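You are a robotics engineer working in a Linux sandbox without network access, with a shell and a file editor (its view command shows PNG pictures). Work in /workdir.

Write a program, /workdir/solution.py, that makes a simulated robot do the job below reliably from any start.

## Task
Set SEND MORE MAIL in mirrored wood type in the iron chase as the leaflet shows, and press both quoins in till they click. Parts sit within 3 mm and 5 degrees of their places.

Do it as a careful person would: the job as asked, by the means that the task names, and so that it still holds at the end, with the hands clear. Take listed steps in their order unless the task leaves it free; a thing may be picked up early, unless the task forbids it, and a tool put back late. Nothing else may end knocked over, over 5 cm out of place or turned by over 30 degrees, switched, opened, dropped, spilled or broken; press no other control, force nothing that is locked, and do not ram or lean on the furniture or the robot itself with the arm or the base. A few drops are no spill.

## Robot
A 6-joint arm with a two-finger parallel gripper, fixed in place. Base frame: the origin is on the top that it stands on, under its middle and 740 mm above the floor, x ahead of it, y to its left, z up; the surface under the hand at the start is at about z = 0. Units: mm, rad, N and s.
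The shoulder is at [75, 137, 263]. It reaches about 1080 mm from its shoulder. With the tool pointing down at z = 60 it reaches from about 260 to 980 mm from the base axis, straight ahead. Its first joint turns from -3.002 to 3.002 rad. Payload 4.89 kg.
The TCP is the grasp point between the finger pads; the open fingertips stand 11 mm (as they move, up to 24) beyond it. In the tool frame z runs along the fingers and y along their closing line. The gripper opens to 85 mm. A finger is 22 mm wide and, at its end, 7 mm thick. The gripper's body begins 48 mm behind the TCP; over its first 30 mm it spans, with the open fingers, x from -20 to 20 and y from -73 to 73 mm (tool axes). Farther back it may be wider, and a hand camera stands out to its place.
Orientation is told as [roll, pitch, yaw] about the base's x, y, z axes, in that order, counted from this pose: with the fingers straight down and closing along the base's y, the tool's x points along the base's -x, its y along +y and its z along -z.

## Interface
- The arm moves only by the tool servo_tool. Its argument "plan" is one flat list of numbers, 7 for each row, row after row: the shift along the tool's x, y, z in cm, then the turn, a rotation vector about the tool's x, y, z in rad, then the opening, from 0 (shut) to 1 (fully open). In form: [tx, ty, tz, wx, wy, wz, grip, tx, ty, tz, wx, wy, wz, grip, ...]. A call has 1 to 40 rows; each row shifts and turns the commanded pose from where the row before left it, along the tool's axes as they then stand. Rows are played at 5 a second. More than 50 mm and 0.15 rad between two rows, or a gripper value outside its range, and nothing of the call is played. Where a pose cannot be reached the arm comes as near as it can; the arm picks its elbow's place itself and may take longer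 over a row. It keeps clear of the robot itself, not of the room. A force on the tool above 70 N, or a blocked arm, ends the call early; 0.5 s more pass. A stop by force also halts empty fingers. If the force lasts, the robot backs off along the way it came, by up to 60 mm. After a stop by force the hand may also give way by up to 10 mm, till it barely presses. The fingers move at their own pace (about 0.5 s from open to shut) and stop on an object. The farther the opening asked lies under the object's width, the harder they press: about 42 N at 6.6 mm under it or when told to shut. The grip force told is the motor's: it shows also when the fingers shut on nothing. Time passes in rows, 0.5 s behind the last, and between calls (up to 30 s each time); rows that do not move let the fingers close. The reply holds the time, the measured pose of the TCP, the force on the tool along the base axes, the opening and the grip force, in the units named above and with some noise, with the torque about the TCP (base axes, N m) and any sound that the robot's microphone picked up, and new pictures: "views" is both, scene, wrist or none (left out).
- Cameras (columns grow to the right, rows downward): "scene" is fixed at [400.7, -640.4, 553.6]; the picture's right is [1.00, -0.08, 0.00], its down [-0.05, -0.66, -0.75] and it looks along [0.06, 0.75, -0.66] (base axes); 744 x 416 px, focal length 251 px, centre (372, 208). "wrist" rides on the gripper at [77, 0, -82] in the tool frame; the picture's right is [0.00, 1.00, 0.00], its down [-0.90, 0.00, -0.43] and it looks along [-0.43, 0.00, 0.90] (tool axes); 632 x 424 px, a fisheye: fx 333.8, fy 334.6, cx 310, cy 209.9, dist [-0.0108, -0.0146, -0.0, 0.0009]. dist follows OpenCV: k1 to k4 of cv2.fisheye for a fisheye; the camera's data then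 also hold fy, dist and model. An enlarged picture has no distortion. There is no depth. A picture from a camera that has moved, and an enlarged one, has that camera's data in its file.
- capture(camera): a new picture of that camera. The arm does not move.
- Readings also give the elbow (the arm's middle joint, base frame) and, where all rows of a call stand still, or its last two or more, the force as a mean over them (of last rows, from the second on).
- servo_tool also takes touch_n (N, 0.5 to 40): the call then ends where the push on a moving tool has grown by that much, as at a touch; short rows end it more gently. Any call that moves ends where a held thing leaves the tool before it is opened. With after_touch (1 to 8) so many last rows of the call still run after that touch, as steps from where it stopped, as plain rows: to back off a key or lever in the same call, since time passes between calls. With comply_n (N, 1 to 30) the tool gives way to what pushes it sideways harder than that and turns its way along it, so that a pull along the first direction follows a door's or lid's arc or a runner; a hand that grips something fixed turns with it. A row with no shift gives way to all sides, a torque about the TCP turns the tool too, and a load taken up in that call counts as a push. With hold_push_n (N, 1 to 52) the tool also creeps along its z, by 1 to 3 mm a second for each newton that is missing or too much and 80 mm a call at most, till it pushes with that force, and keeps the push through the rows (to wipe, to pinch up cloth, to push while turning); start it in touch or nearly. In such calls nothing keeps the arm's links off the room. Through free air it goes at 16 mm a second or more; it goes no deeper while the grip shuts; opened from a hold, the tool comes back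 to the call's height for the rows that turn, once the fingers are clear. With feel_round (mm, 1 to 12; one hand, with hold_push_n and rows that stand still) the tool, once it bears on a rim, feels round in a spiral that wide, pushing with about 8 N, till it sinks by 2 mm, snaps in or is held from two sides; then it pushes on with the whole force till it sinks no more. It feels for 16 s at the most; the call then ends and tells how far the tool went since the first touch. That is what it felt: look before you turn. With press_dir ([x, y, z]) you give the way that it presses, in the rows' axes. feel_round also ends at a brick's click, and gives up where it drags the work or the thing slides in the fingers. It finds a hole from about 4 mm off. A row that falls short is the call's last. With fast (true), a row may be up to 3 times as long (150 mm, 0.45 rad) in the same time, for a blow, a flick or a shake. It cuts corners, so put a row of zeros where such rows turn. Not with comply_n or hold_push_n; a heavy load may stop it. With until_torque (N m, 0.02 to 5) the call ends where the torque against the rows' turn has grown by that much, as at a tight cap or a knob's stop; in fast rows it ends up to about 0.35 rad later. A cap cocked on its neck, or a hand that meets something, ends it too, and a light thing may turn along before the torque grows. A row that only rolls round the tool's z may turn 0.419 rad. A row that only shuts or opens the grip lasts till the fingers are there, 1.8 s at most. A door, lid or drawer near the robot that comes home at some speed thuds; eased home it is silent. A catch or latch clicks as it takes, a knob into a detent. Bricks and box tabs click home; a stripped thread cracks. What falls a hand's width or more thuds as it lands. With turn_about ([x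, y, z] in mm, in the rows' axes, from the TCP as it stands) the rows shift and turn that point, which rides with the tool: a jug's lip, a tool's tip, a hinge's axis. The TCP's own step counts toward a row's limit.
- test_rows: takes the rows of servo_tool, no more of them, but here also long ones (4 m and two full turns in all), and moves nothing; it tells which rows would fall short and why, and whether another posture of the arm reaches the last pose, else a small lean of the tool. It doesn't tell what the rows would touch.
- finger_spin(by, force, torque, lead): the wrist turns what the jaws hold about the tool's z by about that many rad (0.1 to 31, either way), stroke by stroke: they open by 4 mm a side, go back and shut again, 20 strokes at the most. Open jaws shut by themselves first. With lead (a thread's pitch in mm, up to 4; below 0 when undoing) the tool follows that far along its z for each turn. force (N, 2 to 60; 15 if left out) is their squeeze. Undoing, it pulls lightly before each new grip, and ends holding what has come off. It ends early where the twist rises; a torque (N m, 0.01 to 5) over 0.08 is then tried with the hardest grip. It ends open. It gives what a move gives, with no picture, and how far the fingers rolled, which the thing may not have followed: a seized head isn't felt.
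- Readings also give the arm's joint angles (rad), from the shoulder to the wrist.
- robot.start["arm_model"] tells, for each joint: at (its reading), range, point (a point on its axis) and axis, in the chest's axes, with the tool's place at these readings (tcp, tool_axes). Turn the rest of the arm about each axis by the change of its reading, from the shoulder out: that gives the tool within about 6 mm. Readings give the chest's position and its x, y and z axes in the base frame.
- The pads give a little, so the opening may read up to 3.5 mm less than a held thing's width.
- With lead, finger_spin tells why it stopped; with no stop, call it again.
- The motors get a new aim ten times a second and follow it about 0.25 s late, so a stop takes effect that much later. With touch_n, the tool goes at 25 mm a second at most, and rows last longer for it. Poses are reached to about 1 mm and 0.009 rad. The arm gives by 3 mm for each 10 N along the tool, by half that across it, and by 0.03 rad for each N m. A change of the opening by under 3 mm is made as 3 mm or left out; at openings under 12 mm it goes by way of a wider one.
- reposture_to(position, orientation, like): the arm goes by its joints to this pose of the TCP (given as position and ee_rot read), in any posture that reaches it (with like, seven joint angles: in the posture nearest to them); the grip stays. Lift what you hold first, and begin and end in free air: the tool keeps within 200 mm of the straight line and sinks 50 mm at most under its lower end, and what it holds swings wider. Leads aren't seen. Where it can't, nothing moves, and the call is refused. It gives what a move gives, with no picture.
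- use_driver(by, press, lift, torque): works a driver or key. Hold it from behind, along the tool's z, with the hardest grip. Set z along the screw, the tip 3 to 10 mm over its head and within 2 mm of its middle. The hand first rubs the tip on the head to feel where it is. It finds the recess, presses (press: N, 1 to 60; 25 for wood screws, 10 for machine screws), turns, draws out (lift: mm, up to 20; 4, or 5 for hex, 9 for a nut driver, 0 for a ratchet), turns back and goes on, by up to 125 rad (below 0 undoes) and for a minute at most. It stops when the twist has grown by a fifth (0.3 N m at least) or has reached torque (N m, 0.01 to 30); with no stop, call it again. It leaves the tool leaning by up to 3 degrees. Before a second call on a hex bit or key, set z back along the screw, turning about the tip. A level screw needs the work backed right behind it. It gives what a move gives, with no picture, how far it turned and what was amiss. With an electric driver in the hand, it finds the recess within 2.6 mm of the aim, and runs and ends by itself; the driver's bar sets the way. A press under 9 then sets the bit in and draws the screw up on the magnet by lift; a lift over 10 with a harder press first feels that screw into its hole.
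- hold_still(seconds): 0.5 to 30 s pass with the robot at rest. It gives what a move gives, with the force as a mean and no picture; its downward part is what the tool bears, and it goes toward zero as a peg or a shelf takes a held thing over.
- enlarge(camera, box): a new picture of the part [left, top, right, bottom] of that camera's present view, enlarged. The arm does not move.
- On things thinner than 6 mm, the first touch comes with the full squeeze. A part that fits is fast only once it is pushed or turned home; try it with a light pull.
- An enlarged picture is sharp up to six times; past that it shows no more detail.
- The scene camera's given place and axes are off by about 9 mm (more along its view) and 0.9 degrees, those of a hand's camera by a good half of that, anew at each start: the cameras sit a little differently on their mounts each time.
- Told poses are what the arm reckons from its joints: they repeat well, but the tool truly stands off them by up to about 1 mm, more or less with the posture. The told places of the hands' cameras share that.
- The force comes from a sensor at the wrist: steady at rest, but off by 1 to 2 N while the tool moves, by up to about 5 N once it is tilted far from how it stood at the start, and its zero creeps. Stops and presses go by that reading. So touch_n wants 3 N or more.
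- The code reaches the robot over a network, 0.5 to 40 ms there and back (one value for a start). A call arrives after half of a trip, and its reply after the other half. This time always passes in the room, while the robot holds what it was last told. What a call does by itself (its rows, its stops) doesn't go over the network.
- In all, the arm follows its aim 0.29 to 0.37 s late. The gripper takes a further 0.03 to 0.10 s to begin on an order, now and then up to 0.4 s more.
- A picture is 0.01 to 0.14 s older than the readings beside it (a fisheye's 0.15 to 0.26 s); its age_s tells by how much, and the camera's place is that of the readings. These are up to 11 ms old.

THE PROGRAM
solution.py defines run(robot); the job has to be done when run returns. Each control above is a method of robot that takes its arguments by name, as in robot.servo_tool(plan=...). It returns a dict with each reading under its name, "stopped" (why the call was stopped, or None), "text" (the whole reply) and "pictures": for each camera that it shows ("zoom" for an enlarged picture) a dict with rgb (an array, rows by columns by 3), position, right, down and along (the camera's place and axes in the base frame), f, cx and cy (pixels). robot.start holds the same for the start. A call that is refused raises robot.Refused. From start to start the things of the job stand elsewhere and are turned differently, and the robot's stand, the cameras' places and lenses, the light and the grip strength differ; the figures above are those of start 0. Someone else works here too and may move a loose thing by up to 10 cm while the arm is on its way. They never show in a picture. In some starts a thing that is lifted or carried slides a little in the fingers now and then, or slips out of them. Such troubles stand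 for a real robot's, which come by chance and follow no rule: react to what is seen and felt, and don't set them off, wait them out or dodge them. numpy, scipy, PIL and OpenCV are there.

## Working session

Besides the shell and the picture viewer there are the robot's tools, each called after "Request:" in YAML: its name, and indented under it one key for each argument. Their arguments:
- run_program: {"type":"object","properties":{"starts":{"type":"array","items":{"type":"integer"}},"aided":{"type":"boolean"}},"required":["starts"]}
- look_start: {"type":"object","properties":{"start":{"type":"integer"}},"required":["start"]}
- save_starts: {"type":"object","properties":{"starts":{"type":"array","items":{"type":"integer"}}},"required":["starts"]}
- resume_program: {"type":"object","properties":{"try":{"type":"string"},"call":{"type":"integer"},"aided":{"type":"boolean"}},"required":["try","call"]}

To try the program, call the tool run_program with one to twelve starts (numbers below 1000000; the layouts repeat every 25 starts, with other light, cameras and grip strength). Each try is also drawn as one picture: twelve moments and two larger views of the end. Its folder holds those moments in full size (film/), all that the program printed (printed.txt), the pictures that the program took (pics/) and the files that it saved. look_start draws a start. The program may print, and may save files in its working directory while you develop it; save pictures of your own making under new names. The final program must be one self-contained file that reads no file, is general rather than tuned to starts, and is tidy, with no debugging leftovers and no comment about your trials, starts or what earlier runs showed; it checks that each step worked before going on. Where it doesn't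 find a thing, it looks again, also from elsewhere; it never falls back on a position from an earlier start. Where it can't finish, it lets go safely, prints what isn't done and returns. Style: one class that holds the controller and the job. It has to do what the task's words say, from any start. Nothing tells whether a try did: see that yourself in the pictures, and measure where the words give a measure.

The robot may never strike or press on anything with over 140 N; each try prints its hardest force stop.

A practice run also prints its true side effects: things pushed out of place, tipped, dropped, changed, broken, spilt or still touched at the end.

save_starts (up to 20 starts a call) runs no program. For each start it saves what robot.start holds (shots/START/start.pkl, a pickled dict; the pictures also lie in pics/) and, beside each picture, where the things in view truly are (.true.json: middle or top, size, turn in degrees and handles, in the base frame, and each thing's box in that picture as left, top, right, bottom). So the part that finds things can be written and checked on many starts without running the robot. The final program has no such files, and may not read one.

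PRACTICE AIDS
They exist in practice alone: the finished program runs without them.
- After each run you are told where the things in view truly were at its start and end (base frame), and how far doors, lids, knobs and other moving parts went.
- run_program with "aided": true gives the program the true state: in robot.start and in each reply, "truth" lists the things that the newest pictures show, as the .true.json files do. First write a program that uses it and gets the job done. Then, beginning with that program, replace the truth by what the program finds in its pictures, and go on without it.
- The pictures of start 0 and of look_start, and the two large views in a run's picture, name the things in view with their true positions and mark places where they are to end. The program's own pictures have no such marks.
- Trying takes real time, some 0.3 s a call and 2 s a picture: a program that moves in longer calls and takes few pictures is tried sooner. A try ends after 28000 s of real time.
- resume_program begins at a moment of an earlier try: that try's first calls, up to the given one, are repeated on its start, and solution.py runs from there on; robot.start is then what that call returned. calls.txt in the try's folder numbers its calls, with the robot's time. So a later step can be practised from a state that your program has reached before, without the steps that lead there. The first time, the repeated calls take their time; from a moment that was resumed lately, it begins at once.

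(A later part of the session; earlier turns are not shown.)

```bash
cd /workdir; cat src/40_survey.py
```

```text
    # ------------------------------------------------------------------ looking

    def view_from(self, picture, on_hand=True):
        told = Rotation.from_matrix(np.array([picture["right"], picture["down"], picture["along"]]).T).as_matrix()
        view = Record(rgb=picture["rgb"].astype(np.float32), told=(np.array(picture["position"], float), told),
                      fx=picture["f"], fy=picture.get("fy", picture["f"]), cx=picture["cx"], cy=picture["cy"],
                      dist=picture.get("dist"), free=np.ones(picture["rgb"].shape[:2], bool))
        view = remounted(view, self.mount * on_hand)
        if on_hand:
            position, axes = self.measured()
            view.free = clear_of_hand(view, position, axes, self.reading["opening"])
            if view.dist is not None:
                self.lens = Record(**{**vars(view), "told": ((view.told[0] - position) @ axes, axes.T @ told)})
        if self.tint is not None:
            view.tint = table_tint(view, self.tint)
        return view

    def look(self):
        return self.view_from(self.robot.capture(camera="wrist")["pictures"]["wrist"])

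    def zoom(self, points, margin):
        """An enlarged view from the hand camera of some points and a margin round them."""
        position, axes = self.measured()
        lens = remounted(self.lens, self.mount)
        ring = margin * heading(np.arange(8) * PI / 4)
        pixels = project(lens, ((points[:, None] + ring).reshape(-1, 3) - position) @ axes)
        shape = np.array(lens.free.shape[::-1])
        size = np.clip(np.ptp(pixels, axis=0).max(), 70, shape).astype(int)
        corner = np.clip((pixels.min(axis=0) + pixels.max(axis=0) - size) / 2, 0, shape - size).astype(int)
        reply = self.robot.enlarge(camera="wrist", box=[*corner.tolist(), *(corner + size).tolist()])
        return self.view_from(reply["pictures"]["zoom"])

    def in_sight(self, eyes, points):
        """Whether the lines from eyes to points pass the leaflet stands."""
        steps = np.linspace(0.03, 1, 16)[:, None]
        samples = points[..., None, :] + steps * (eyes - points)[..., None, :]
        return self.stand_distance(samples).min(axis=-1) > 5

    def vantages(self, target, distance):
        """Poses from which the hand camera sees a target, those that look down steeply and lie near first."""
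        grid = np.array(list(product((-0.75, -0.5, -0.25, 0, 0.25, 0.5, 0.75, 1.0), (-0.6, -0.3, 0, 0.3, 0.6),
                                     np.linspace(-2.6, 2.6, 14))))
        base = posture(unit(target * [1, 1, 0]) * max(np.linalg.norm(target), 400), TOOL_DOWN).angles[0]
        axes = axes_at(np.column_stack([np.full(len(grid), base), grid]))
        sight = axes @ [-np.sin(CAMERA_TILT - 0.2), 0, np.cos(CAMERA_TILT - 0.2)]
        eyes = target - distance * sight
        positions = eyes - axes @ CAMERA_PLACE
        good = (self.slack(positions, axes) > 12) & self.in_sight(eyes, np.broadcast_to(target, eyes.shape))
        effort = np.abs(posture(positions, axes).angles - posture(self.position, self.axes).angles).sum(axis=1)
        cost = np.arccos(-sight[:, 2]) + 0.05 * effort + 0.1 * np.abs(grid[:, :2]).sum(axis=1)
        return [(positions[k], axes[k]) for k in np.argsort(cost) if good[k]]

    def look_at(self, target, distance):
        if not self.travel_to_any(self.vantages(target, distance)):
            raise RuntimeError("there is no place to look from")
        return self.look()

    # ------------------------------------------------------------------ finding the chase and the leaflet

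    def find_chase(self):
        """Looks for the chase from afar, and makes sure of it from above. Returns that view."""
        pictures = self.robot.start["pictures"]
        views = [self.view_from(pictures["scene"], on_hand=False), self.view_from(pictures["wrist"])]
        self.move(np.r_[self.position[:2], max(self.position[2], SURVEY_HEIGHT)])
        for bearing in (0.0, -0.8, 0.8, -1.5, 1.5, 0.0):
            guesses = [guess for view in views
                       for guess in chase_candidates(view, (350, 0), 2000, 4, np.arange(0, PI, PI / 30))[:2]]
            for score, centre, yaw in sorted(guesses, key=lambda guess: -guess[0]):
                if score < 0.1 or not 280 < np.linalg.norm(centre) < 1000:
                    continue
                view = self.look_from_above(centre)
                for _, centre, yaw in chase_candidates(view, centre, 440, 2, yaw + np.linspace(-0.3, 0.3, 13))[:1]:
                    match = match_chase(view, Record(centre=centre, axes=spin(yaw)))
                    if match.score > 0.6:
                        self.chase = Record(centre=match.centre * [1, 1, 0], axes=match.axes)
                        return view
            views = [self.look_from_above(620 * heading(bearing))]
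        raise RuntimeError("the chase was not found")

    def look_from_above(self, centre):
        """A view of a place on the table, from above anything that stands there."""
        radius = np.clip(np.linalg.norm(centre[:2]), 400, 720)
        self.travel(radius * unit(centre * [1, 1, 0]) + SURVEY_HEIGHT * UP, tool_axes(-centre))
        return self.look()

    def find_leaflet(self, view):
        """Finds the leaflet, and turns the chase's frame so that its y points there."""
        views = [view]
        poses = list(product(np.arange(-120, 121, 8), np.arange(112, 250, 6),
                             np.add.outer([0, PI], np.arange(-0.3, 0.31, 0.03)).ravel()))
        for attempt in range(4):
            behind = fit_stand(views, self.chase, poses)[1].axes[:, 1] * (-1) ** (attempt // 2)
            position = self.chase.centre + (220 - 60 * (attempt % 2)) * behind + 520 * UP
            position[:2] *= np.clip(np.linalg.norm(position[:2]), 380, 700) / np.linalg.norm(position[:2])
            choices = np.array([tool_axes(spin(angle) @ -behind) for angle in (0, 0.5, -0.5, 1, -1)])
            self.travel(position, choices[self.slack(np.tile(position, (5, 1)), choices).clip(max=20).argmax()])
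            views.append(self.look())
            score, stand = fit_stand(views[-2:], self.chase, poses)
            if score > 0.3:
                if dot(stand.centre - self.chase.centre, self.chase.axes[:, 1]) < 0:
                    self.chase.axes = self.chase.axes @ spin(PI)
                rear = Record(centre=self.in_chase(0, REAR_STAND_FOOT, 0), axes=self.chase.axes @ spin(PI))
                self.stands = [stand, rear]
                return
        raise RuntimeError("the leaflet was not found")

    def look_at_stand(self, stand):
        """Corrects a stand's place from views of its face. Returns whether it was found."""
        poses = list(product(np.arange(-80, 81, 8), np.arange(-60, 61, 6), np.arange(-0.15, 0.16, 0.03)))
        outline = stand.centre + corners([STAND_HALF_WIDTH, 0, 0]) @ stand.axes.T
        outline[::2] += stand.axes @ [0, STAND_LEAN, STAND_HEIGHT]
        lens = remounted(self.lens, self.mount)
        for distance in (480, 420, 540):
            choices = self.vantages(stand.centre + stand.axes @ [0, 30, 100], distance)
            choices = [(position, axes) for position, axes in choices
                       if dot(position + axes @ CAMERA_PLACE - stand.centre, stand.axes[:, 1]) < 100
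                       and is_seen(lens, project(lens, (outline - position) @ axes)).all()]
            if self.travel_to_any(choices):
                score, found = fit_stand([self.look()], stand, poses)
                if score > 0.5:
                    stand.centre, stand.axes = found.centre, found.axes
                    return True
        return False

    def slide_stand(self, stand, distance):
        """Takes a stand by its top edge and slides it along that edge."""
        along, slope = stand.axes[:, 0], stand.axes @ STAND_SLOPE
        edge = stand.centre + stand.axes @ [0, STAND_LEAN, STAND_HEIGHT]
        self.opening = 45.0
        choices = [(edge + aside * along + HOVER * slope, np.column_stack([x, np.cross(x, slope), -slope]))
                   for aside, x in product((0, 50, -50, 100, -100), (along, -along))]
        if not self.travel_to_any([(position, axes) for position, axes in choices if self.slack(
                position + np.outer([0, distance], along), np.array([axes, axes])).min() > 5]):
            raise RuntimeError("the top of a leaflet stand cannot be reached")
        if not self.move(self.position - (HOVER - 4) * slope, step=5.0, touch_n=4.0):
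            self.set_opening(0.0)
            self.rest(2)
            start = self.measured()[0]
            self.move(self.position + distance * along, step=4.0, touch_n=20.0)
            stand.centre = stand.centre + dot(self.measured()[0] - start, along) * along
            self.set_opening(45.0)
        self.move(self.position + HOVER * slope, step=15.0)

    def shoulder_room(self, stand, distance=0.0):
        """The room that a stand, slid by some distance, leaves the shoulder wherever the hand may have to go."""
        base = posture(self.chase.centre, TOOL_DOWN).angles[0]
        housing = SHOULDER + HOUSING_ASIDE * heading(base + PI / 2 + np.linspace(-1.4, 0.6, 60))
        return stand_distance(housing - distance * stand.axes[:, 0], stand).min() - HOUSING_RADIUS

    def make_room(self):
        """Slides the stands aside where the arm's shoulder would push them."""
        for stand in self.stands:
            if self.shoulder_room(stand) > 40 and stand is not self.stands[0] or not self.look_at_stand(stand):
                continue
            stand.home = stand.centre
            for _ in range(3):
                if self.shoulder_room(stand) > 8:
                    break
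                self.slide_stand(stand, min((distance for distance in range(-90, 91, 2)
                                             if self.shoulder_room(stand, distance) > 12), key=abs))
                self.look_at_stand(stand)

    def put_stands_back(self):
        for stand in self.stands:
            for _ in range(2):
                distance = dot(getattr(stand, "home", stand.centre) - stand.centre, stand.axes[:, 0])
                if abs(distance) > 15:
                    self.slide_stand(stand, distance)
                    self.look_at_stand(stand)

    def calibrate(self):
        """Finds the chase's exact place by touch, and the camera's mount from views of the chase."""
        base = posture(self.chase.centre, TOOL_DOWN).angles[0]
        leans = [(0, 0), (0.45, 0), (0, -0.4), (0, 0), (0, 0.4), (-0.4, 0), (0, 0)]
        self.opening = 0.0
        views, matches = [], []
        for lean, roll in zip(leans, np.linspace(-2.4, 2.4, 7)):
            axes = axes_at(np.r_[base, lean, roll])
            sight = axes @ [-np.sin(CAMERA_TILT - 0.2), 0, np.cos(CAMERA_TILT - 0.2)]
            places = self.chase.centre - np.outer([230, 270, 320, 380], sight) - axes @ CAMERA_PLACE
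            for place in places[self.slack(places, np.tile(axes, (4, 1, 1))) > 25][:1]:
                self.travel(place, axes)
                view = self.zoom(self.in_chase(0, 0, BED) + corners(np.r_[OUTER, 10]) @ self.chase.axes.T, 20)
                match = match_chase(view, self.chase)
                if match.score > 0.55:
                    views.append(view)
                    matches.append(match)
        if len(views) < 3:
            raise RuntimeError("the chase was not seen well enough")
        _, self.chase, _ = fit_mount(views, matches, self.chase, trust=0.001)
        self.feel_chase()
        self.mount, _, misfit = fit_mount(views, matches, self.chase, trust=3.0)
        if misfit > 1.0:
            raise RuntimeError("the camera and the fingers disagree about the chase")

    def feel_chase(self):
        """Corrects the chase's place by touching its bed and its walls."""
        axes = self.hand_across_lines()
        self.travel(self.in_chase(0, -30, BED + 38), axes)
        if not self.touch(-26 * UP):
            raise RuntimeError("the chase's bed was not felt")
        self.table = self.chase.centre[2] = self.reading["position"][2] - tip_reach(0) - BED
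        felt = []
        for x, y, way in ((50, -72, (1, 0)), (-50, -72, (-1, 0)), (0, -72, (0, -1)),
                          (50, 68, (1, 0)), (-50, 68, (-1, 0)), (0, 72, (0, 1))):
            way = self.chase.axes[:, :2] @ way
            self.move(self.in_chase(x, y, BED + 28))
            if not self.touch(13 * way):
                raise RuntimeError("a wall of the chase was not felt")
            felt.append(dot(self.measured()[0] - self.chase.centre, way))
            self.move(self.position - 4 * way)
        self.move(self.position + 60 * UP)
        near, far = (felt[0] - felt[1]) / 2, (felt[3] - felt[4]) / 2
        self.chase = Record(centre=self.in_chase((near + far) / 2, (felt[5] - felt[2]) / 2, 0),
                            axes=self.chase.axes @ spin((near - far) / 140))

    def hand_across_lines(self):
        """The upright hand that closes across the lines of type and has most room at the head of the chase."""
        choices = np.array([tool_axes(sign * self.chase.axes[:, 0]) for sign in (1, -1)])
        places = np.tile(self.in_chase(0, 75, 60), (2, 1))
        room = self.slack(places, choices, 0.0).clip(max=10)
        return choices[np.argmax(room - np.abs(posture(places, choices).angles[:, 3]))]

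    def survey(self):
        """Finds the chase, the leaflet and the parts."""
        above = self.find_chase()
        self.find_leaflet(above)
        self.calibrate()
        self.make_room()
        angles = np.linspace(PI, 2 * PI, 60)
        ring = self.chase.centre + np.concatenate([r * heading(angles) for r in (150, 180, 210)]) @ self.chase.axes.T
        pixels = project(above, ring)
        self.tint = np.median(tint_of(sample(cv2.blur(above.rgb, (5, 5)), pixels[is_seen(above, pixels)])), axis=0)
        self.search(self.chase.centre, lambda: not self.missing(), usual_rests)

    # ------------------------------------------------------------------ finding the parts

    def missing(self):
        """The kinds of which fewer parts are known than the forme takes."""
        known = Counter(part.kind.name for part in self.loose + list(self.forme.values()))
        return [KINDS[name] for name in Counter(slot.kind.name for slot in SLOTS) - known]

    def search(self, around, is_done, rests):
        """Looks over the table view by view, beginning round a place, till the search is done."""
        spots = level_grid(self.in_chase(0, -20, 15), yaw_of(self.chase.axes), (1450, 900), 50).reshape(-1, 3)
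        radius = np.linalg.norm(spots, axis=1)
        spots = spots[(radius > 190) & (radius < 1220) & (self.stand_distance(spots) > 15)]
        worth = np.exp(-np.linalg.norm(spots - around, axis=1) / 200)
        nearness = np.exp(-(np.linalg.norm(spots[:, None] - spots, axis=-1) / 200) ** 2)
        self.opening = FULL_OPENING
        for _ in range(24):
            if is_done() or worth.max() < 0.015:
                return
            target = np.argmax(np.where(worth > 0, nearness @ worth, 0))
            worth[nearness[target] > 0.9] = 0
            try:
                view = self.look_at(spots[target], 430)
            except RuntimeError:
                continue
            self.scan(view, rests)
            patches = spots[:, None] + 55 * heading(np.arange(4) * PI / 2)
            steep = np.linalg.norm((spots - view.position)[:, :2], axis=1) < 0.95 * view.position[2]
            worth[is_seen(view, project(view, patches)).all(axis=1) & steep
                  & self.in_sight(np.broadcast_to(view.position, spots.shape), spots)] = 0

    def shows(self, view, part):
        """Whether a view holds the whole of a part."""
        points = part.centre + (part.kind.outline + 4 * np.sign(part.kind.outline) * (np.abs(part.axes[2]) < 0.7)) @ part.axes.T
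        eyes = np.broadcast_to(view.position, points.shape)
        return is_seen(view, project(view, points)).all() and self.in_sight(eyes, points + 8 * UP).all()

    def scan(self, view, rests=all_rests):
        """Forgets the loose parts that a view shows to be gone, and identifies whatever it shows that is new."""
        height = view.position[2] - self.table
        canvas = make_canvas(view, np.r_[view.position[:2], self.table + 10], 2.8 * height, max(1.0, height / 240))
        coloured = np.max([canvas.matches[name] for name in ("wood", "pale", "red", "brass", "dark")], axis=0) > 0
        for part in list(self.loose):
            if self.shows(view, part) and np.linalg.norm((part.centre - view.position)[:2]) < 1.1 * height:
                covered = silhouette(canvas, part, 0)
                if (coloured & covered).sum() < (0.08 if part.kind.name == "quoin" else 0.4) * covered.sum():
                    self.forget(part)
        new = coloured & self.searchable(canvas)
        for part in self.loose + list(self.forme.values()):
            new &= ~silhouette(canvas, part, 3 + height / 120)
        new = cv2.morphologyEx(new.astype(np.uint8), cv2.MORPH_OPEN, np.ones((int(5 / canvas.step),) * 2))
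        _, _, blobs, _ = cv2.connectedComponentsWithStats(new)
        for column, row, width, depth, area in blobs[1:]:
            if 70 < area * canvas.step ** 2 < 9000:
                half = np.array([width, depth, 0]) * canvas.step / 2
                self.examine(canvas.corner + np.array([column, row, 0]) * canvas.step + half, half, rests)

    def searchable(self, canvas):
        """The places of a canvas where parts may lie: on the table and not behind the leaflet."""
        span = (np.arange(len(canvas.seen)) * canvas.step)[4::8]
        points = canvas.corner + span[:, None] * [1, 0, 0] + span[:, None, None] * np.array([0, 1, 0])
        local = (points - self.chase.centre) @ self.chase.axes
        clear = self.in_sight(np.broadcast_to(canvas.eye, points.shape), points + 8 * UP) & (local[..., 1] < 480)
        clear &= np.linalg.norm((points - canvas.eye)[..., :2], axis=-1) < 1.4 * canvas.eye[2]
        in_chase = (np.abs(local[..., :2]) < PLATE + 12).all(axis=-1)
        clear, in_chase = (cv2.resize(mask.astype(np.uint8), canvas.seen.shape) > 0 for mask in (clear, in_chase))
        top = ((canvas.matches["table"] > 0.3) | in_chase) & clear
        _, labels, blobs, _ = cv2.connectedComponentsWithStats(cv2.erode(top.astype(np.uint8), np.ones((5, 5))))
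        table = np.zeros(top.shape, np.uint8)
        if len(blobs) > 1:
            largest = labels == 1 + blobs[1:, 4].argmax()
            cv2.fillConvexPoly(table, cv2.convexHull(cv2.findNonZero(largest.astype(np.uint8))), 1)
        return clear & (table > 0) & ~(in_chase & (canvas.matches["dark"] > 0) & (canvas.matches["grey"] > -1))

    def examine(self, place, half, rests):
        """Identifies the parts in a patch of the table from an enlarged view."""
        view = self.zoom(place + corners(half), 32)
        canvas = make_canvas(view, place, 2 * half.max() + 90, FINE_STEP)
        for part in self.loose + list(self.forme.values()):
            if np.linalg.norm(part.centre - place) < part.kind.radius + half.max() + 60:
                found = refine_lying(canvas, part)
                if found.score > 0.5 * seen_area(canvas, found):
                    erase(canvas, found)
        local = np.abs((place - self.chase.centre) @ self.chase.axes)[:2]
        floors = [BED] * bool((local < INNER).all()) + [0.0] * bool((local > OUTER).any())
        floors += [RIM, TYPE_TOP] * bool((local < OUTER + 5).all())
        for _ in range(3):
            choices = [(KINDS.values(), usual_rests, floors[0]), *((self.missing(), rests, floor) for floor in floors)]
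            found = [identify(canvas, place, max(18.0, half.max() - 8), self.table + floor, kinds, ways)
                     for kinds, ways, floor in choices[:len(choices) if rests is all_rests else 1]]
            part = max(filter(None, found), key=lambda part: part.score, default=None)
            if part is None or part.quality < 0.5:
                return
            if self.shows(view, part) and not is_fragment(canvas, part):
                self.note(part)
            erase(canvas, part)

    def forget(self, part):
        self.loose = [other for other in self.loose if other is not part]

    def note(self, part):
        """Takes a part into the list of loose ones, in place of any that it overlaps."""
        inner = part.centre + 0.7 * np.vstack([part.kind.outline, np.zeros(3)]) @ part.axes.T
        self.loose = [other for other in self.loose if box_distance(inner, *boxes_of(other)[0]).min() > 0] + [part]
        self.spread.append(part.centre[:2])

    def look_again(self, part):
        """The part as it lies now, seen from close by; None if it is no longer there."""
        view = self.zoom(part.centre + part.kind.corners @ part.axes.T, 14)
        canvas = make_canvas(view, part.centre, 2 * part.kind.radius + 70, FINE_STEP)
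        found = refine_lying(canvas, part, reach=3.2)
        if part.kind.name == "S":
            found = max(found, refine_lying(canvas, moved(found, rotation=spin(PI)), 0.8), key=lambda way: way.score)
        self.forget(part)
        if found.quality > 0.5 and np.linalg.norm(found.centre - part.centre) < 12:
            self.note(found)
            return found
        self.scan(self.look())
        return None
```

```bash
cd /workdir; cat src/60_set.py tails/dev.py tails/x.py tails/survey.py; cat ed.py lg.sh sd.py off.py build.sh; ./lg.sh 021_start0 100 125
```

```text
    # ------------------------------------------------------------------ setting parts in the chase

    def local(self, point):
        return (point - self.chase.centre) @ self.chase.axes

    def hold_at(self, x, y, bottom):
        """Where the hand has to be for the held part to be above a place in the chase."""
        return self.in_chase(x, y, bottom + self.held.kind.half[2]) - self.axes @ self.held.centre

    def lower_into(self, x, y, bottom):
        """Lowers the held part at a place in the chase. Returns how far above the wanted height it came to rest."""
        self.move(self.hold_at(x, y, TYPE_TOP + 9))
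        self.move(self.hold_at(x, y, bottom + 5), step=4.0, touch_n=3.0) or self.touch(-7 * UP)
        self.check_held()
        return self.local(self.held_part().centre)[2] - self.held.kind.half[2] - bottom

    def push(self, start, way, distance, tips, opening=0.0, sideways=False):
        """Pushes in the chase with the fingers' backs, or their sides, from a place for their leading face.

        Returns how far the face had gone when it met resistance, or None.
        """
        lead = PAD_HALF_WIDTH if sideways else opening / 2 + (FINGERTIP if tips > RIM - 5.6 else FINGER)
        along = self.chase.axes @ [*way, 0]
        position = self.in_chase(*start, tips + tip_reach(opening)) - lead * along
        above = position + (TYPE_TOP + 8 - tips) * UP
        choices = np.array([tool_axes(sign * (along if sideways else np.cross(UP, along))) for sign in (1, -1)])
        room = np.minimum(*(self.slack(np.tile(place, (2, 1)), choices, opening) for place in (above, above + distance * along)))
        effort = np.abs(posture(np.tile(above, (2, 1)), choices).angles - posture(self.position, self.axes).angles)[:, 3]
        self.opening = opening
        self.travel(above, choices[np.argmax(room.clip(max=4) - 0.3 * effort)])
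        went = None
        if not self.move(position, step=4.0, touch_n=4.0):
            if self.move(self.position + distance * along, step=2.0, touch_n=4.0):
                went = dot(self.measured()[0] - position, along)
            self.move(self.position - 3 * along)
        self.move(np.r_[self.position[:2], above[2]])
        return went

    def push_up(self, part):
        """Pushes a part in the chase towards its head as far as it goes."""
        kind = part.kind
        x, y, _ = self.local(part.centre)
        rear, distance = y - kind.half[1], setting_way(kind).short + 12
        if kind.name == "reglet":
            return self.push((x, rear - 4), (0, 1), distance, BED + 2, opening=60.0, sideways=True)
        if kind.name in ("side strip", "foot strip"):
            x = max(x, PAD_HALF_WIDTH + 2.5 - INNER[0])
            return self.push((x, max(rear - 2.5, FINGERTIP + 2 - INNER[1])), (0, 1), distance, RIM - 4.5, opening=44.0)
        return self.push((x, rear - (7.5 if kind.face else 2)), (0, 1), distance, RIM - 5)

    def set_in_line(self, slot):
        """Stands the held part short of its slot, against its neighbour, and pushes it home."""
        way = setting_way(slot.kind)
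        for aside in (5, 9, 13):
            if self.lower_into(slot.centre[0] - aside, slot.centre[1] - way.short, BED) < 8:
                break
        else:
            raise RuntimeError(f"the {slot.kind.name} does not go down to the bed")
        self.move(self.position + 1.0 * UP)
        self.touch((aside + 8) * self.chase.axes[:, 0])
        return self.leave(5)

    def set_strip(self, slot):
        """Lowers the held strip into its gap as far as the fingers can go, and lets it down."""
        way = setting_way(slot.kind)
        middle = slot.centre[0] - (1.0 if slot.kind.name == "side strip" else 0.0)
        depth = RIM + 0.7 - way.tips[2] - slot.kind.half[2]
        for aside in (0, -0.8, 0.8, -1.6, 1.6, -2.5, 2.5, -3.5, 3.5):
            self.move(self.hold_at(middle + aside, slot.centre[1] - way.short, TYPE_TOP + 12))
            self.move(self.hold_at(middle + aside, slot.centre[1] - way.short, TYPE_TOP + 2))
            self.move(self.hold_at(middle + aside, slot.centre[1] - way.short, depth), step=2.0, touch_n=3.0)
            self.check_held()
            if self.local(self.held_part().centre)[2] - slot.kind.half[2] < depth + 4:
                return self.leave(4)
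        raise RuntimeError(f"the {slot.kind.name} does not go into its gap")

    def set_quoin(self, slot):
        self.lower_into(*slot.centre[:2], BED)
        return self.leave(6)

    def leave(self, spare):
        """Lets go of the part in the chase and lifts the fingers clear. Returns the part."""
        self.check_held()
        part = self.release(spare)
        self.move(np.r_[self.position[:2], self.table + TYPE_TOP + 10 + tip_reach(0)], step=10.0)
        return resting(part.kind, levelled(part.axes), part.centre, self.table + BED)

    def inspect(self, slot):
        """Looks at a slot from above. Returns the part that is there, or None."""
        expected = Record(kind=slot.kind, centre=self.in_chase(*slot.centre), axes=self.chase.axes)
        distance = 120 + 1.2 * slot.kind.radius
        position = expected.centre + (distance - 82) * UP - 55 * self.axes[:, 0]
        if self.slack(position[None], self.axes[None])[0] > 5:
            self.travel(position, self.axes)
        else:
            self.travel(*self.vantages(expected.centre, distance + 30)[0])
        view = self.zoom(expected.centre + slot.kind.corners @ expected.axes.T, 20)
        canvas = make_canvas(view, expected.centre + 8 * UP, 2 * slot.kind.radius + 60, FINE_STEP, spin(yaw_of(self.chase.axes) + 0.3))
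        found = refine_lying(canvas, expected, reach=3.2, tops_only=True)
        self.on_inspect(view, canvas, expected, found)
        return found if found.quality > 0.45 else None

    def on_inspect(self, *arguments):
        pass

    def set_part(self, slot, grip):
        """Sets the held part in its slot."""
        self.travel(grip.end[0] + 10 * UP, grip.end[1])
        self.look_at_held()
        name = slot.kind.name
        part = (self.set_quoin if name == "quoin" else self.set_strip if "strip" in name else self.set_in_line)(slot)
        self.forme[slot.number] = part
        if name != "quoin":
            self.push_up(part)
        self.forme[slot.number] = self.inspect(slot) or part

    def fill(self, slot):
        """Fetches a part for a slot, turns it upright if need be, and sets it."""
        for _ in range(10):
            parts = [part for part in self.loose if part.kind is slot.kind]
            if not parts:
                self.search(self.chase.centre, lambda: any(part.kind is slot.kind for part in self.loose), all_rests)
                continue
            part = parts[-1]
            grip = self.choose_grip(part, slot)
            if grip is None:
                raise RuntimeError(f"the {slot.kind.name} cannot be reached")
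            grip = self.pick(part, grip)
            if grip is None:
                continue
            if grip.landing is not None:
                self.lay_down(*grip.landing)
            else:
                return self.set_part(slot, grip)
        raise RuntimeError(f"the {slot.kind.name} could not be set")



import pickle, time as _time, traceback
np.set_printoptions(suppress=True, precision=1, linewidth=200)
PAL = dict(table=(90, 120, 90), grey=(160, 160, 160), wood=(40, 140, 230), dark=(40, 20, 60), pale=(170, 230, 250), red=(30, 30, 200), brass=(0, 255, 255), ink=(40, 20, 60))
def slim(v): return {**vars(v), 'rgb': v.rgb.astype(np.uint8), 'free': np.packbits(v.free), 'shape': v.free.shape}
class Spy:
    def __init__(s, r): s.r = r; s.start = r.start; s.Refused = r.Refused; s.n = 0; s.log = open('log.txt', 'w')
    def __getattr__(s, n):
        def f(**k):
            d = getattr(s.r, n)(**k); s.n += 1
            if 'position' in d and n not in ('capture', 'enlarge'):
                extra = [l[:110] for l in d['text'].split('\n') if l.split(':')[0] not in ('time', 'position', 'ee_rot', 'ft_force', 'mean force', 'torque', 'opening', 'gripper_force', 'joint angles', 'elbow', 'chest position', 'chest axes', "joints allow a turn about the tool's z of", 'stops so far')]
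                j = s.job; p = np.array(d['position']); loc = j.local(p) if j.chase is not None else p
                print(f"   #{s.n} t{d['time']:.0f} rows{len(k.get('plan', []))//7} {'T' if 'touch_n' in k else ''}", loc, 'F', d['ft_force'], 'op', d['opening'], d['gripper_force'], extra or '', file=s.log, flush=True)
            else: print(f"   #{s.n} {n}", file=s.log, flush=True)
            if d.get('truth'): s.truth = d['truth']
            return d
        return f
class Dev(Compositor):
    def say(s, *a): print(f'[{s.robot.n}]', *a, file=s.robot.log, flush=True)
    def desc(s, p): return f"{p.kind.name} at {s.local(p.centre)} up {p.axes[2].round(1)} yaw {np.degrees(yaw_of(s.chase.axes.T @ p.axes)):.1f} q {getattr(p, 'quality', 0):.2f}"
    def dump(s, tag, view, **k): pickle.dump(dict(view=slim(view), chase=s.chase, pose=s.measured(), **k), open(f'd{s.robot.n:04d}_{tag}.pkl', 'wb'))
    def note(s, p): s.say('note', s.desc(p)); super().note(p)
    def fill(s, slot): s.say('FILL', slot.number, slot.kind.name); s.state(f's{slot.number:02d}'); super().fill(slot)
    def state(s, tag): pickle.dump({**{k: v for k, v in vars(s).items() if k not in ('robot', 'reading', 'lens')}, 'call': s.robot.n}, open(f'state_{tag}.pkl', 'wb'))
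    def choose_grip(s, part, slot):
        t = _time.time(); g = super().choose_grip(part, slot)
        s.say('grip', s.desc(part), None if g is None else (np.degrees(posture(g.position, g.axes).angles), getattr(g, 'end_pitch', None), g.opening, None if g.landing is None else s.local(g.landing[0])), f'{_time.time() - t:.1f}s'); return g
    def on_held(s, view, canvas, part, found):
        a = s.measured()[1]; s.say('held', part.kind.name, 'shift', (found.centre - part.centre) @ a, 'pitch', np.degrees(turn_vector(found.axes @ part.axes.T) @ a[:, 1]).round(1), 'q', round(found.quality, 2)); s.dump('held', view, part=part)
    def on_inspect(s, view, canvas, part, found):
        s.say('INSPECT', part.kind.name, 'off', (found.centre - part.centre) @ s.chase.axes, 'yaw', np.degrees(turn_vector(found.axes @ part.axes.T)[2]).round(1), 'q', round(found.quality, 2)); s.dump('insp', view, part=part)
    def push(s, *a, **k):
        r = super().push(*a, **k); s.say('push', np.array(a[0]), a[1:], 'went', r); return r
def start(robot):
    spy = Spy(robot); j = Dev(spy); spy.job = j; return j
def resume(robot, path):
    j = start(robot); st = pickle.load(open('/workdir/runs/' + path, 'rb')); j.robot.n = st.pop('call'); vars(j).update(st)
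    for p in j.loose + list(j.forme.values()) + ([j.held] if j.held else []): p.kind = KINDS[p.kind.name]
    j.look()
    return j
def _las(s, st):
    c = st.centre; r = Compositor.look_at_stand(s, st); s.say('STAND', r, s.local(c), '->', s.local(st.centre), np.degrees(yaw_of(s.chase.axes.T @ st.axes)).round(1), 'room', s.shoulder_room(st).round()); return r
Dev.look_at_stand = _las
def true_near(s, p):
    tr = getattr(s.robot, 'truth', None) if 'truth' in vars(s.robot) else None
    if not tr: return ''
    t = min(tr, key=lambda t: np.linalg.norm(np.array(t['centre']) - p.centre))
    if np.linalg.norm(np.array(t['centre']) - p.centre) > 60: return ''
    return f"TRUE {t['name'][:9]} {s.local(np.array(t['centre']))} yaw {(t['yaw'] - np.degrees(yaw_of(s.chase.axes)) + 180) % 360 - 180:.0f} tilt {t['tilt']} size {t['size']}"
Dev.true_near = true_near
def run(robot):
    j = resume(robot, '015_start0/state_survey.pkl'); t = _time.time()
    for name, force in (('N', 2.5), ('L', 6), ('foot strip', 3), ('spacer', 3)):
        p = [p for p in j.loose if p.kind.name == name][0]; top = p.centre[2] + (p.kind.corners @ p.axes[2]).max()
        j.opening = 0.0; ax = tool_axes(-p.centre)
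        j.travel(np.r_[p.centre[:2], top + 24 + 60], ax); p = j.look_again(p); print(j.desc(p), j.true_near(p))
        j.move(np.r_[p.centre[:2], top + 24 + 6]); j.touch(-9 * UP)
        j.move(j.position - 0.3 * force * UP); j.rest(2); print('press', j.reading['ft_force'])
        way = unit(p.centre * [-1, -1, 0])
        j.move(j.position + 15 * way, step=3); print('drag', j.reading['ft_force'])
        j.move(j.position + 60 * UP); q = j.look_again(moved(p, 8 * way)); print('moved', q and (q.centre - p.centre) @ way, q and j.desc(q))
        j.forget(p)
    slot = SLOTS[17]
    j.loose.sort(key=lambda p: p.kind.name == 'quoin' and j.local(p.centre)[0] < 200)
    j.fill(slot); p = j.forme[17]; print(j.desc(p), j.true_near(p))
    j.opening = 0.0; j.travel(p.centre + 60 * UP, j.axes); j.move(p.centre + (15 + 24 + 5) * UP); j.touch(-9 * UP)
    for k in range(22):
        j.move(j.position - 1.2 * UP); j.rest(2); r = j.reading
        print(round(r['position'][2] - 24.1, 1), r['ft_force'], [l for l in r['text'].split('\n') if 'sound' in l or 'click' in l], r.get('sound'))
        if abs(r['ft_force'][2]) > 50: break
    j.move(j.position + 30 * UP); j.inspect(slot)
def run(robot):
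    j = start(robot); t = _time.time()
    try: j.survey()
    finally: j.state('survey')
    print('missing', [k.name for k in j.missing()], len(j.loose), 'yaw', np.degrees(yaw_of(j.chase.axes)).round(2), j.chase.centre, round(_time.time() - t))
def sub(f,a,b):
    f='/workdir/src/'+f if '/' not in f else f
    s=open(f).read(); assert s.count(a)==1,(f,s.count(a),a); open(f,'w').write(s.replace(a,b))
def between(f,a,b,new):
    f='/workdir/src/'+f if '/' not in f else f
    s=open(f).read(); i=s.index(a); k=s.index(b,i) if b else len(s); open(f,'w').write(s[:i]+new+s[k:])
#!/bin/bash
# lg.sh RUN from to
awk -v a=$2 -v b=$3 '{ if (match($0,/[#\[][0-9]+/)) n=substr($0,RSTART+1,RLENGTH-1)+0; if (n>=a && n<=b) print }' runs/$1/log.txt | sed 's/  */ /g; s/\[ /[/g' | cut -c1-${4:-170}
import sys,pickle,glob,cv2,numpy as np
from mont import mont
ims=[]
for f in sys.argv[3:]:
    d=pickle.load(open(f,'rb')); im=d['view']['rgb'][:,:,::-1].copy(); im=cv2.resize(im,(500,int(500*im.shape[0]/im.shape[1])))
    cv2.putText(im,f.split('/')[-1][:-4],(3,16),0,.6,(0,255,255),1); ims.append(im)
mont(ims,'v/a.png',int(sys.argv[1]),int(sys.argv[2]))
import pickle, time, sys, numpy as np
import main as M
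from main import *
np.set_printoptions(suppress=True, precision=1, linewidth=200)
def load(path):
    st = pickle.load(open(path,'rb'))
    j = Compositor.__new__(Compositor); vars(j).update(st)
    for p in j.loose + list(j.forme.values()) + ([j.held] if j.held else []): p.kind = KINDS[p.kind.name]
    return j
def draw(j, poses=(), size=800, scale=0.55, name=None):
    im = np.full((size,size,3),255,np.uint8)
    def P(p): p=np.asarray(p); return np.stack([size*0.2+p[...,0]*scale, size/2-p[...,1]*scale],-1).astype(np.int32)
    def box(c,a,h,col): cv2.polylines(im,[cv2.convexHull(P(c+corners(h)@a.T))],True,col,1,cv2.LINE_AA)
    for b in j.fixtures(): box(*b,(0,0,0))
    for p in j.loose+list(j.forme.values()):
        box(*boxes_of(p)[0],(0,0,200)); cv2.putText(im,p.kind.name[:3],tuple(int(v) for v in P(p.centre)+[8,-8]),0,0.4,(0,100,0),1,cv2.LINE_AA)
    for s in j.stands:
        box(s.centre+s.axes@[0,STAND_DEPTH/2,0],s.axes,np.array([STAND_HALF_WIDTH,STAND_DEPTH/2,1]),(200,0,0))
        cv2.line(im,*[tuple(int(v) for v in P(s.centre+s.axes@[x,STAND_LEAN,0])) for x in (-210,210)],(200,0,200),2)
    for pos,ax in poses:
        c,r,w = arm_balls(pos[None],ax[None])
        d = j.stand_distance(c[0])-r
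        for cc,rr,dd in zip(c[0],r,d): cv2.circle(im,tuple(int(v) for v in P(cc)),int(rr*scale),(0,0,255) if dd<5 else (180,180,180),1)
    return im
def loadview(f, mount=np.zeros(6)):
    import dv
    c=dv.load(f); j=Compositor.__new__(Compositor); j.mount=mount; j.tint=None
    v=j.view_from(c,False); return remounted(v,mount)
#!/bin/bash
cat src/[0-9]*.py > main.py; cat main.py ${1:+tails/dev.py} $1 > solution.py
 #100 enlarge
[100] note foot strip at [221.6 -17.6 8. ] up [0. 0. 1.] yaw 84.3 q 0.70
 #101 t131 rows7 [188.2 95.9 100. ] F [0.2, -0.3, 0.1] op 0.0 27.4 
 #102 enlarge
[102] note spacer at [187.7 93.8 8. ] up [0. 0. 1.] yaw 100.1 q 0.93
 #103 t132 rows2 [187.3 93.9 45.7] F [-0.2, 0.1, 0.9] op 0.0 27.4 
 #104 t134 rows5 T [187.3 94.1 40.1] F [0.0, 0.1, 1.4] op 0.0 31.3 ['stopped in row 5: the force on the tool changed by as much as was asked; the commanded pose now lies 
 #105 t135 rows1 [187.3 94.1 40.1] F [-0.5, 0.1, 3.2] op 0.0 32.0 
 #106 t136 rows2 [187.3 94.1 40.1] F [0.0, 0.1, 3.5] op 0.0 32.3 
 #107 t138 rows6 [175.7 102.7 40.1] F [1.6, 0.8, 3.3] op 0.0 32.1 
 #108 t139 rows2 [175.5 103. 99.5] F [-0.4, -0.1, -0.1] op 0.0 26.9 
 #109 enlarge
[109] note spacer at [176.6 102.2 8. ] up [0. 0. 1.] yaw 100.8 q 0.96
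[109] FILL 17 quoin
[109] grip quoin at [130.2 45.1 9. ] up [0. 1. 0.] yaw 158.3 q 0.79 (array([-7. , 0. , 0. , 59.7]), np.float64(0.0), np.float64(50.0), array([-351.2, 52.5, 24.8])) 1.3s
 #110 t144 rows15 [130.2 43.6 79.2] F [0.0, 0.0, 0.7] op 50.5 0.2 
 #111 enlarge
[111] note quoin at [129.4 44.1 9. ] up [0. 1. 0.] yaw 158.0 q 0.85
 #112 t145 rows1 [128.8 42.9 51.2] F [0.0, 0.1, 0.4] op 50.5 0.0 
 #113 t147 rows6 T [128.7 42.6 24.7] F [0.0, -0.3, 0.6] op 50.5 0.0 
 #114 t149 rows1 [128.8 42.6 24.8] F [0.1, -0.4, 0.9] op 36.0 41.7 
 #115 t150 rows2 [128.8 42.6 24.8] F [0.3, -0.2, 0.9] op 36.0 41.3 
 #116 t151 rows3 [128.8 42.7 60.8] F [0.0, -0.1, 0.0] op 25.5 0.0 
```

```bash
cd /workdir; ls runs/021_start0 runs/021_start0/film runs/021_start0/pics | head -60; cat runs/021_start0/printed.txt | tail -30; tail -12 runs/021_start0/calls.txt | cut -c1-300
```

```text
runs/021_start0:
calls.txt
film
film.png
log.txt
pics
printed.txt
solution.py
state_s17.pkl

runs/021_start0/film:
00_95s.png
01_100s.png
02_100s.png
03_107s.png
04_113s.png
05_122s.png
06_122s.png
07_128s.png
08_135s.png
09_144s.png
10_144s.png
11_151s.png

runs/021_start0/pics:
088_zoom.json
088_zoom.png
089_wrist.json
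089_wrist.png
092_zoom.json
092_zoom.png
100_zoom.json
100_zoom.png
102_zoom.json
102_zoom.png
110_zoom.json
110_zoom.png
113_zoom.json
113_zoom.png
121_zoom.json
121_zoom.png
123_zoom.json
123_zoom.png
131_zoom.json
131_zoom.png
134_zoom.json
134_zoom.png
press [-0.9, 0.5, 4.6]
drag [1.5, -1.1, 3.9]
moved 14.434525723916666 L at [-106.3 -173.1   10. ] up [0. 0. 1.] yaw -13.2 q 0.79
foot strip at [233.4 -26.9   8. ] up [0. 0. 1.] yaw 85.0 q 0.66 
press [-0.7, -0.5, 3.2]
drag [1.6, -0.6, 3.3]
moved 15.049499297445134 foot strip at [221.6 -17.6   8. ] up [0. 0. 1.] yaw 84.3 q 0.70
spacer at [187.7  93.8   8. ] up [0. 0. 1.] yaw 100.1 q 0.93 TRUE blank spa [188.4  95.2   8.3] yaw 101 tilt 0 size [14.0, 42.0, 16.0]
press [0.0, 0.1, 3.5]
drag [1.6, 0.8, 3.3]
moved 13.872812559133841 spacer at [176.6 102.2   8. ] up [0. 0. 1.] yaw 100.8 q 0.96
Traceback (most recent call last):
  File "solution.py", line 1602, in run
    j.fill(slot); p = j.forme[17]; print(j.desc(p), j.true_near(p))
    ~~~~~~^^^^^^
  File "solution.py", line 1560, in fill
    def fill(s, slot): s.say('FILL', slot.number, slot.kind.name); s.state(f's{slot.number:02d}'); super().fill(slot)
                                                                                                   ~~~~~~~~~~~~^^^^^^
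  File "solution.py", line 1527, in fill
    grip = self.pick(part, grip)
  File "solution.py", line 1357, in pick
    self.check_held()
    ~~~~~~~~~~~~~~~^^
  File "solution.py", line 1367, in check_held
    raise RuntimeError(f"the {self.held.kind.name} slipped out of the fingers")
RuntimeError: the quoin slipped out of the fingers
105 135.1 s servo_tool
106 136.1 s servo_tool
107 138.0 s servo_tool
108 139.1 s servo_tool
109 139.1 s enlarge
110 144.5 s servo_tool
111 144.5 s enlarge
112 145.4 s servo_tool
113 147.3 s servo_tool
114 149.0 s servo_tool
115 150.1 s servo_tool
116 151.4 s servo_tool
```

View /workdir/runs/021_start0/film.png

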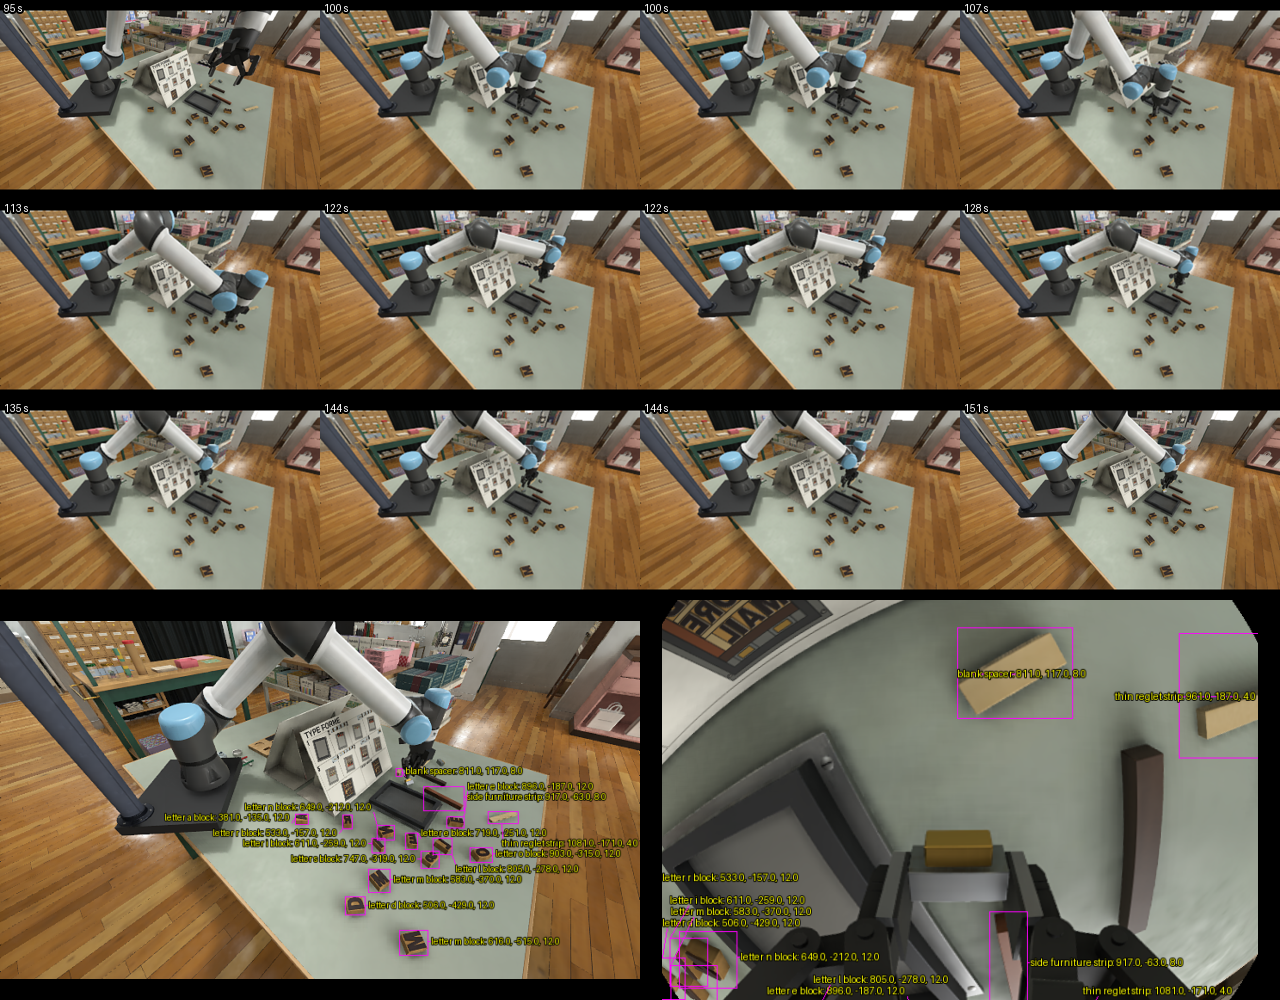

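```bash
cd /workdir; grep -h -E "push|INSPECT|FILL|held |left the" runs/019_start0/log.txt runs/020_start0/log.txt | sed 's/  */ /g' | cut -c1-150 | head -70; cat runs/020_start0/printed.txt | tail -8
```

```text
[73] FILL 0 S
[82] held S shift [ 0.7 -0. 0.1] pitch 8.7 q 0.73
[95] push [53.9 28.9] ((0, 1), 23, 17.0) went 13.43356863920198
[97] INSPECT S off [-1.2 -1.4 0. ] yaw 0.2 q 0.81
[97] FILL 1 E
[106] held E shift [0. 0. 0.] pitch 1.8 q 0.76
[119] push [26.6 29.5] ((0, 1), 23, 17.0) went 13.111276927920423
[121] INSPECT E off [ 0.3 -0.4 0. ] yaw 0.0 q 0.82
[121] FILL 2 N
[130] held N shift [0.8 0. 0.6] pitch 1.2 q 0.69
[143] push [-2.2 29.3] ((0, 1), 23, 17.0) went 13.150010118280942
[145] INSPECT N off [0.3 0. 0. ] yaw 0.0 q 0.78
[145] FILL 3 D
[154] held D shift [0.4 0. 0. ] pitch 2.5 q 0.73
[167] push [-31. 28.9] ((0, 1), 23, 17.0) went 13.645219212583562
[169] INSPECT D off [-0.8 -1.6 0. ] yaw 0.8 q 0.83
[169] FILL 4 reglet
[178] held reglet shift [-2.4 -0. 2.4] pitch 0.8 q 0.84
[192] held reglet shift [-0.8 0. 13.8] pitch 6.4 q 0.29
[206] held reglet shift [-1.2 -0. 1.4] pitch 0.0 q 0.78
[219] push [ 8.8 18. ] ((0, 1), 30, 8.0) went 21.04840348709951
[221] INSPECT reglet off [-0.7 -0.8 0. ] yaw -0.4 q 0.76
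[221] FILL 5 M
[230] held M shift [0. 0. 1.8] pitch 1.2 q 0.73
[222] FILL 5 M
[231] held M shift [-1.6 -0. 0. ] pitch 0.8 q 0.74
[244] push [ 49.4 -21. ] ((0, 1), 23, 17.0) went 21.212209825981144
[246] INSPECT M off [-0. 8.4 0. ] yaw 0.0 q 0.81
[246] FILL 6 O
[255] held O shift [ 1.4 0. -0.8] pitch 1.7 q 0.73
[268] push [ 15. -20.9] ((0, 1), 23, 17.0) went 21.51430674255432
[270] INSPECT O off [-0. 8.4 0. ] yaw 0.4 q 0.88
[270] FILL 7 R
[279] held R shift [-0.8 0. 0.4] pitch 1.3 q 0.7
[292] push [-10.4 -20.7] ((0, 1), 23, 17.0) went 21.257671706979274
[294] INSPECT R off [0.4 8.5 0. ] yaw -1.1 q 0.79
[294] FILL 8 E
[303] held E shift [-1.9 0. 0.7] pitch 3.5 q 0.77
[316] push [-34.9 -21.4] ((0, 1), 23, 17.0) went None
[318] INSPECT E off [0.7 9.2 0. ] yaw -0.0 q 0.77
[318] FILL 9 reglet
[327] held reglet shift [ 0. 0. -1.2] pitch -1.6 q 0.9
[341] held reglet shift [-1.4 -0. 3.8] pitch 1.0 q 0.15
[355] held reglet shift [-1.6 -0. 11.2] pitch -12.3 q 0.82
[368] push [ 9.3 -33.3] ((0, 1), 30, 8.0) went None
[370] INSPECT reglet off [0.2 7. 0. ] yaw -0.4 q 0.75
[370] FILL 10 M
 #378 t576 rows17 [-59. -79.6 75.5] F [-0.7, -1.2, -0.4] op 34.0 0.2 ['stopped in row 12: the held thing left the tool; the commanded pose is now the 
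RuntimeError('the arm was stopped on its way: stopped in row 12: the held thing left the tool; the commanded pose is now the measured one')
181
```

```bash
cd /workdir; cat t7.py; cat mont.py; ls runs; grep -h "left the" runs/*/log.txt | cut -c1-400
```

```text
from off import *
for path in sys.argv[1:]:
    j = load(path); print(path)
    for slot in SLOTS:
        part = [p for p in j.loose if p.kind is slot.kind][-1]
        for step in range(4):
            t = time.time(); g = j.choose_grip(part, slot); dt = time.time()-t
            if g is None: print(slot.number, slot.kind.name, 'NONE', j.local(part.centre), np.linalg.norm(part.centre).round(), f'{dt:.1f}s'); j.forget(part); break
            t=time.time(); r = j.route((j.position,j.axes),(g.position-HOVER*g.axes[:,2], g.axes)); 
            print(slot.number, slot.kind.name, j.local(part.centre), 'r', np.linalg.norm(part.centre).round(), 'ang', np.degrees(posture(g.position,g.axes).angles), 'op', g.opening, 'tip', (g.position+tip_reach(g.width)*g.axes[:,2]-part.centre)@part.axes, 'end', None if g.landing is None else (np.degrees(g.end_pitch).round(), j.local(g.landing[0])), f'{dt:.1f}s', 'route', None if r is None else len(r[0]), f'{time.time()-t:.1f}')
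            j.forget(part); held = in_hand(part, g)
            if g.landing is None:
                j.position, j.axes = g.end; j.position = j.position + 30*UP
                j.forme[slot.number] = Record(kind=slot.kind, centre=j.in_chase(*slot.centre), axes=j.chase.axes); break
            pos, ax = g.landing
            part = resting(part.kind, levelled(ax@held.axes), pos+ax@held.centre, j.table); j.note(part)
            j.position, j.axes = pos-HOVER*ax[:,2], ax
import sys,cv2,numpy as np
def mont(files,out,cols=3,w=500):
    ims=[]
    for f in files:
        i=cv2.imread(f) if isinstance(f,str) else f
        s=w/max(i.shape[1],i.shape[0]*1.0); i=cv2.resize(i,None,fx=s,fy=s,interpolation=cv2.INTER_AREA if s<1 else cv2.INTER_CUBIC)
        if isinstance(f,str): cv2.putText(i,f.split('/')[-1][:-4],(3,14),0,.5,(0,255,255),1)
        ims.append(i)
    h=max(i.shape[0] for i in ims); rows=(len(ims)+cols-1)//cols
    o=np.zeros((rows*h,cols*(w+1),3),np.uint8)
    for k,i in enumerate(ims): o[k//cols*h:k//cols*h+i.shape[0],k%cols*(w+1):k%cols*(w+1)+i.shape[1]]=i
    cv2.imwrite(out,o)
if __name__=='__main__':
    mont(sys.argv[4:],sys.argv[1],int(sys.argv[2]),int(sys.argv[3]))
002_start1
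003_start0
004_start0
005_start0
006_start0
007_start0
008_start0
009_start0
010_start0
011_start0
012_start0
012_start4
013_start10
013_start4
013_start7
014_start0
014_start1
014_start10
014_start2
014_start3
014_start9
015_start0
015_start10
016_start10
017_start10
018_start1
018_start3
018_start4
018_start5
018_start7
018_start9
019_start0
020_start0
021_start0
   #378 t576 rows17  [-59.  -79.6  75.5] F [-0.7, -1.2, -0.4] op 34.0 0.2 ['stopped in row 12: the held thing left the tool; the commanded pose is now the measured one']
```

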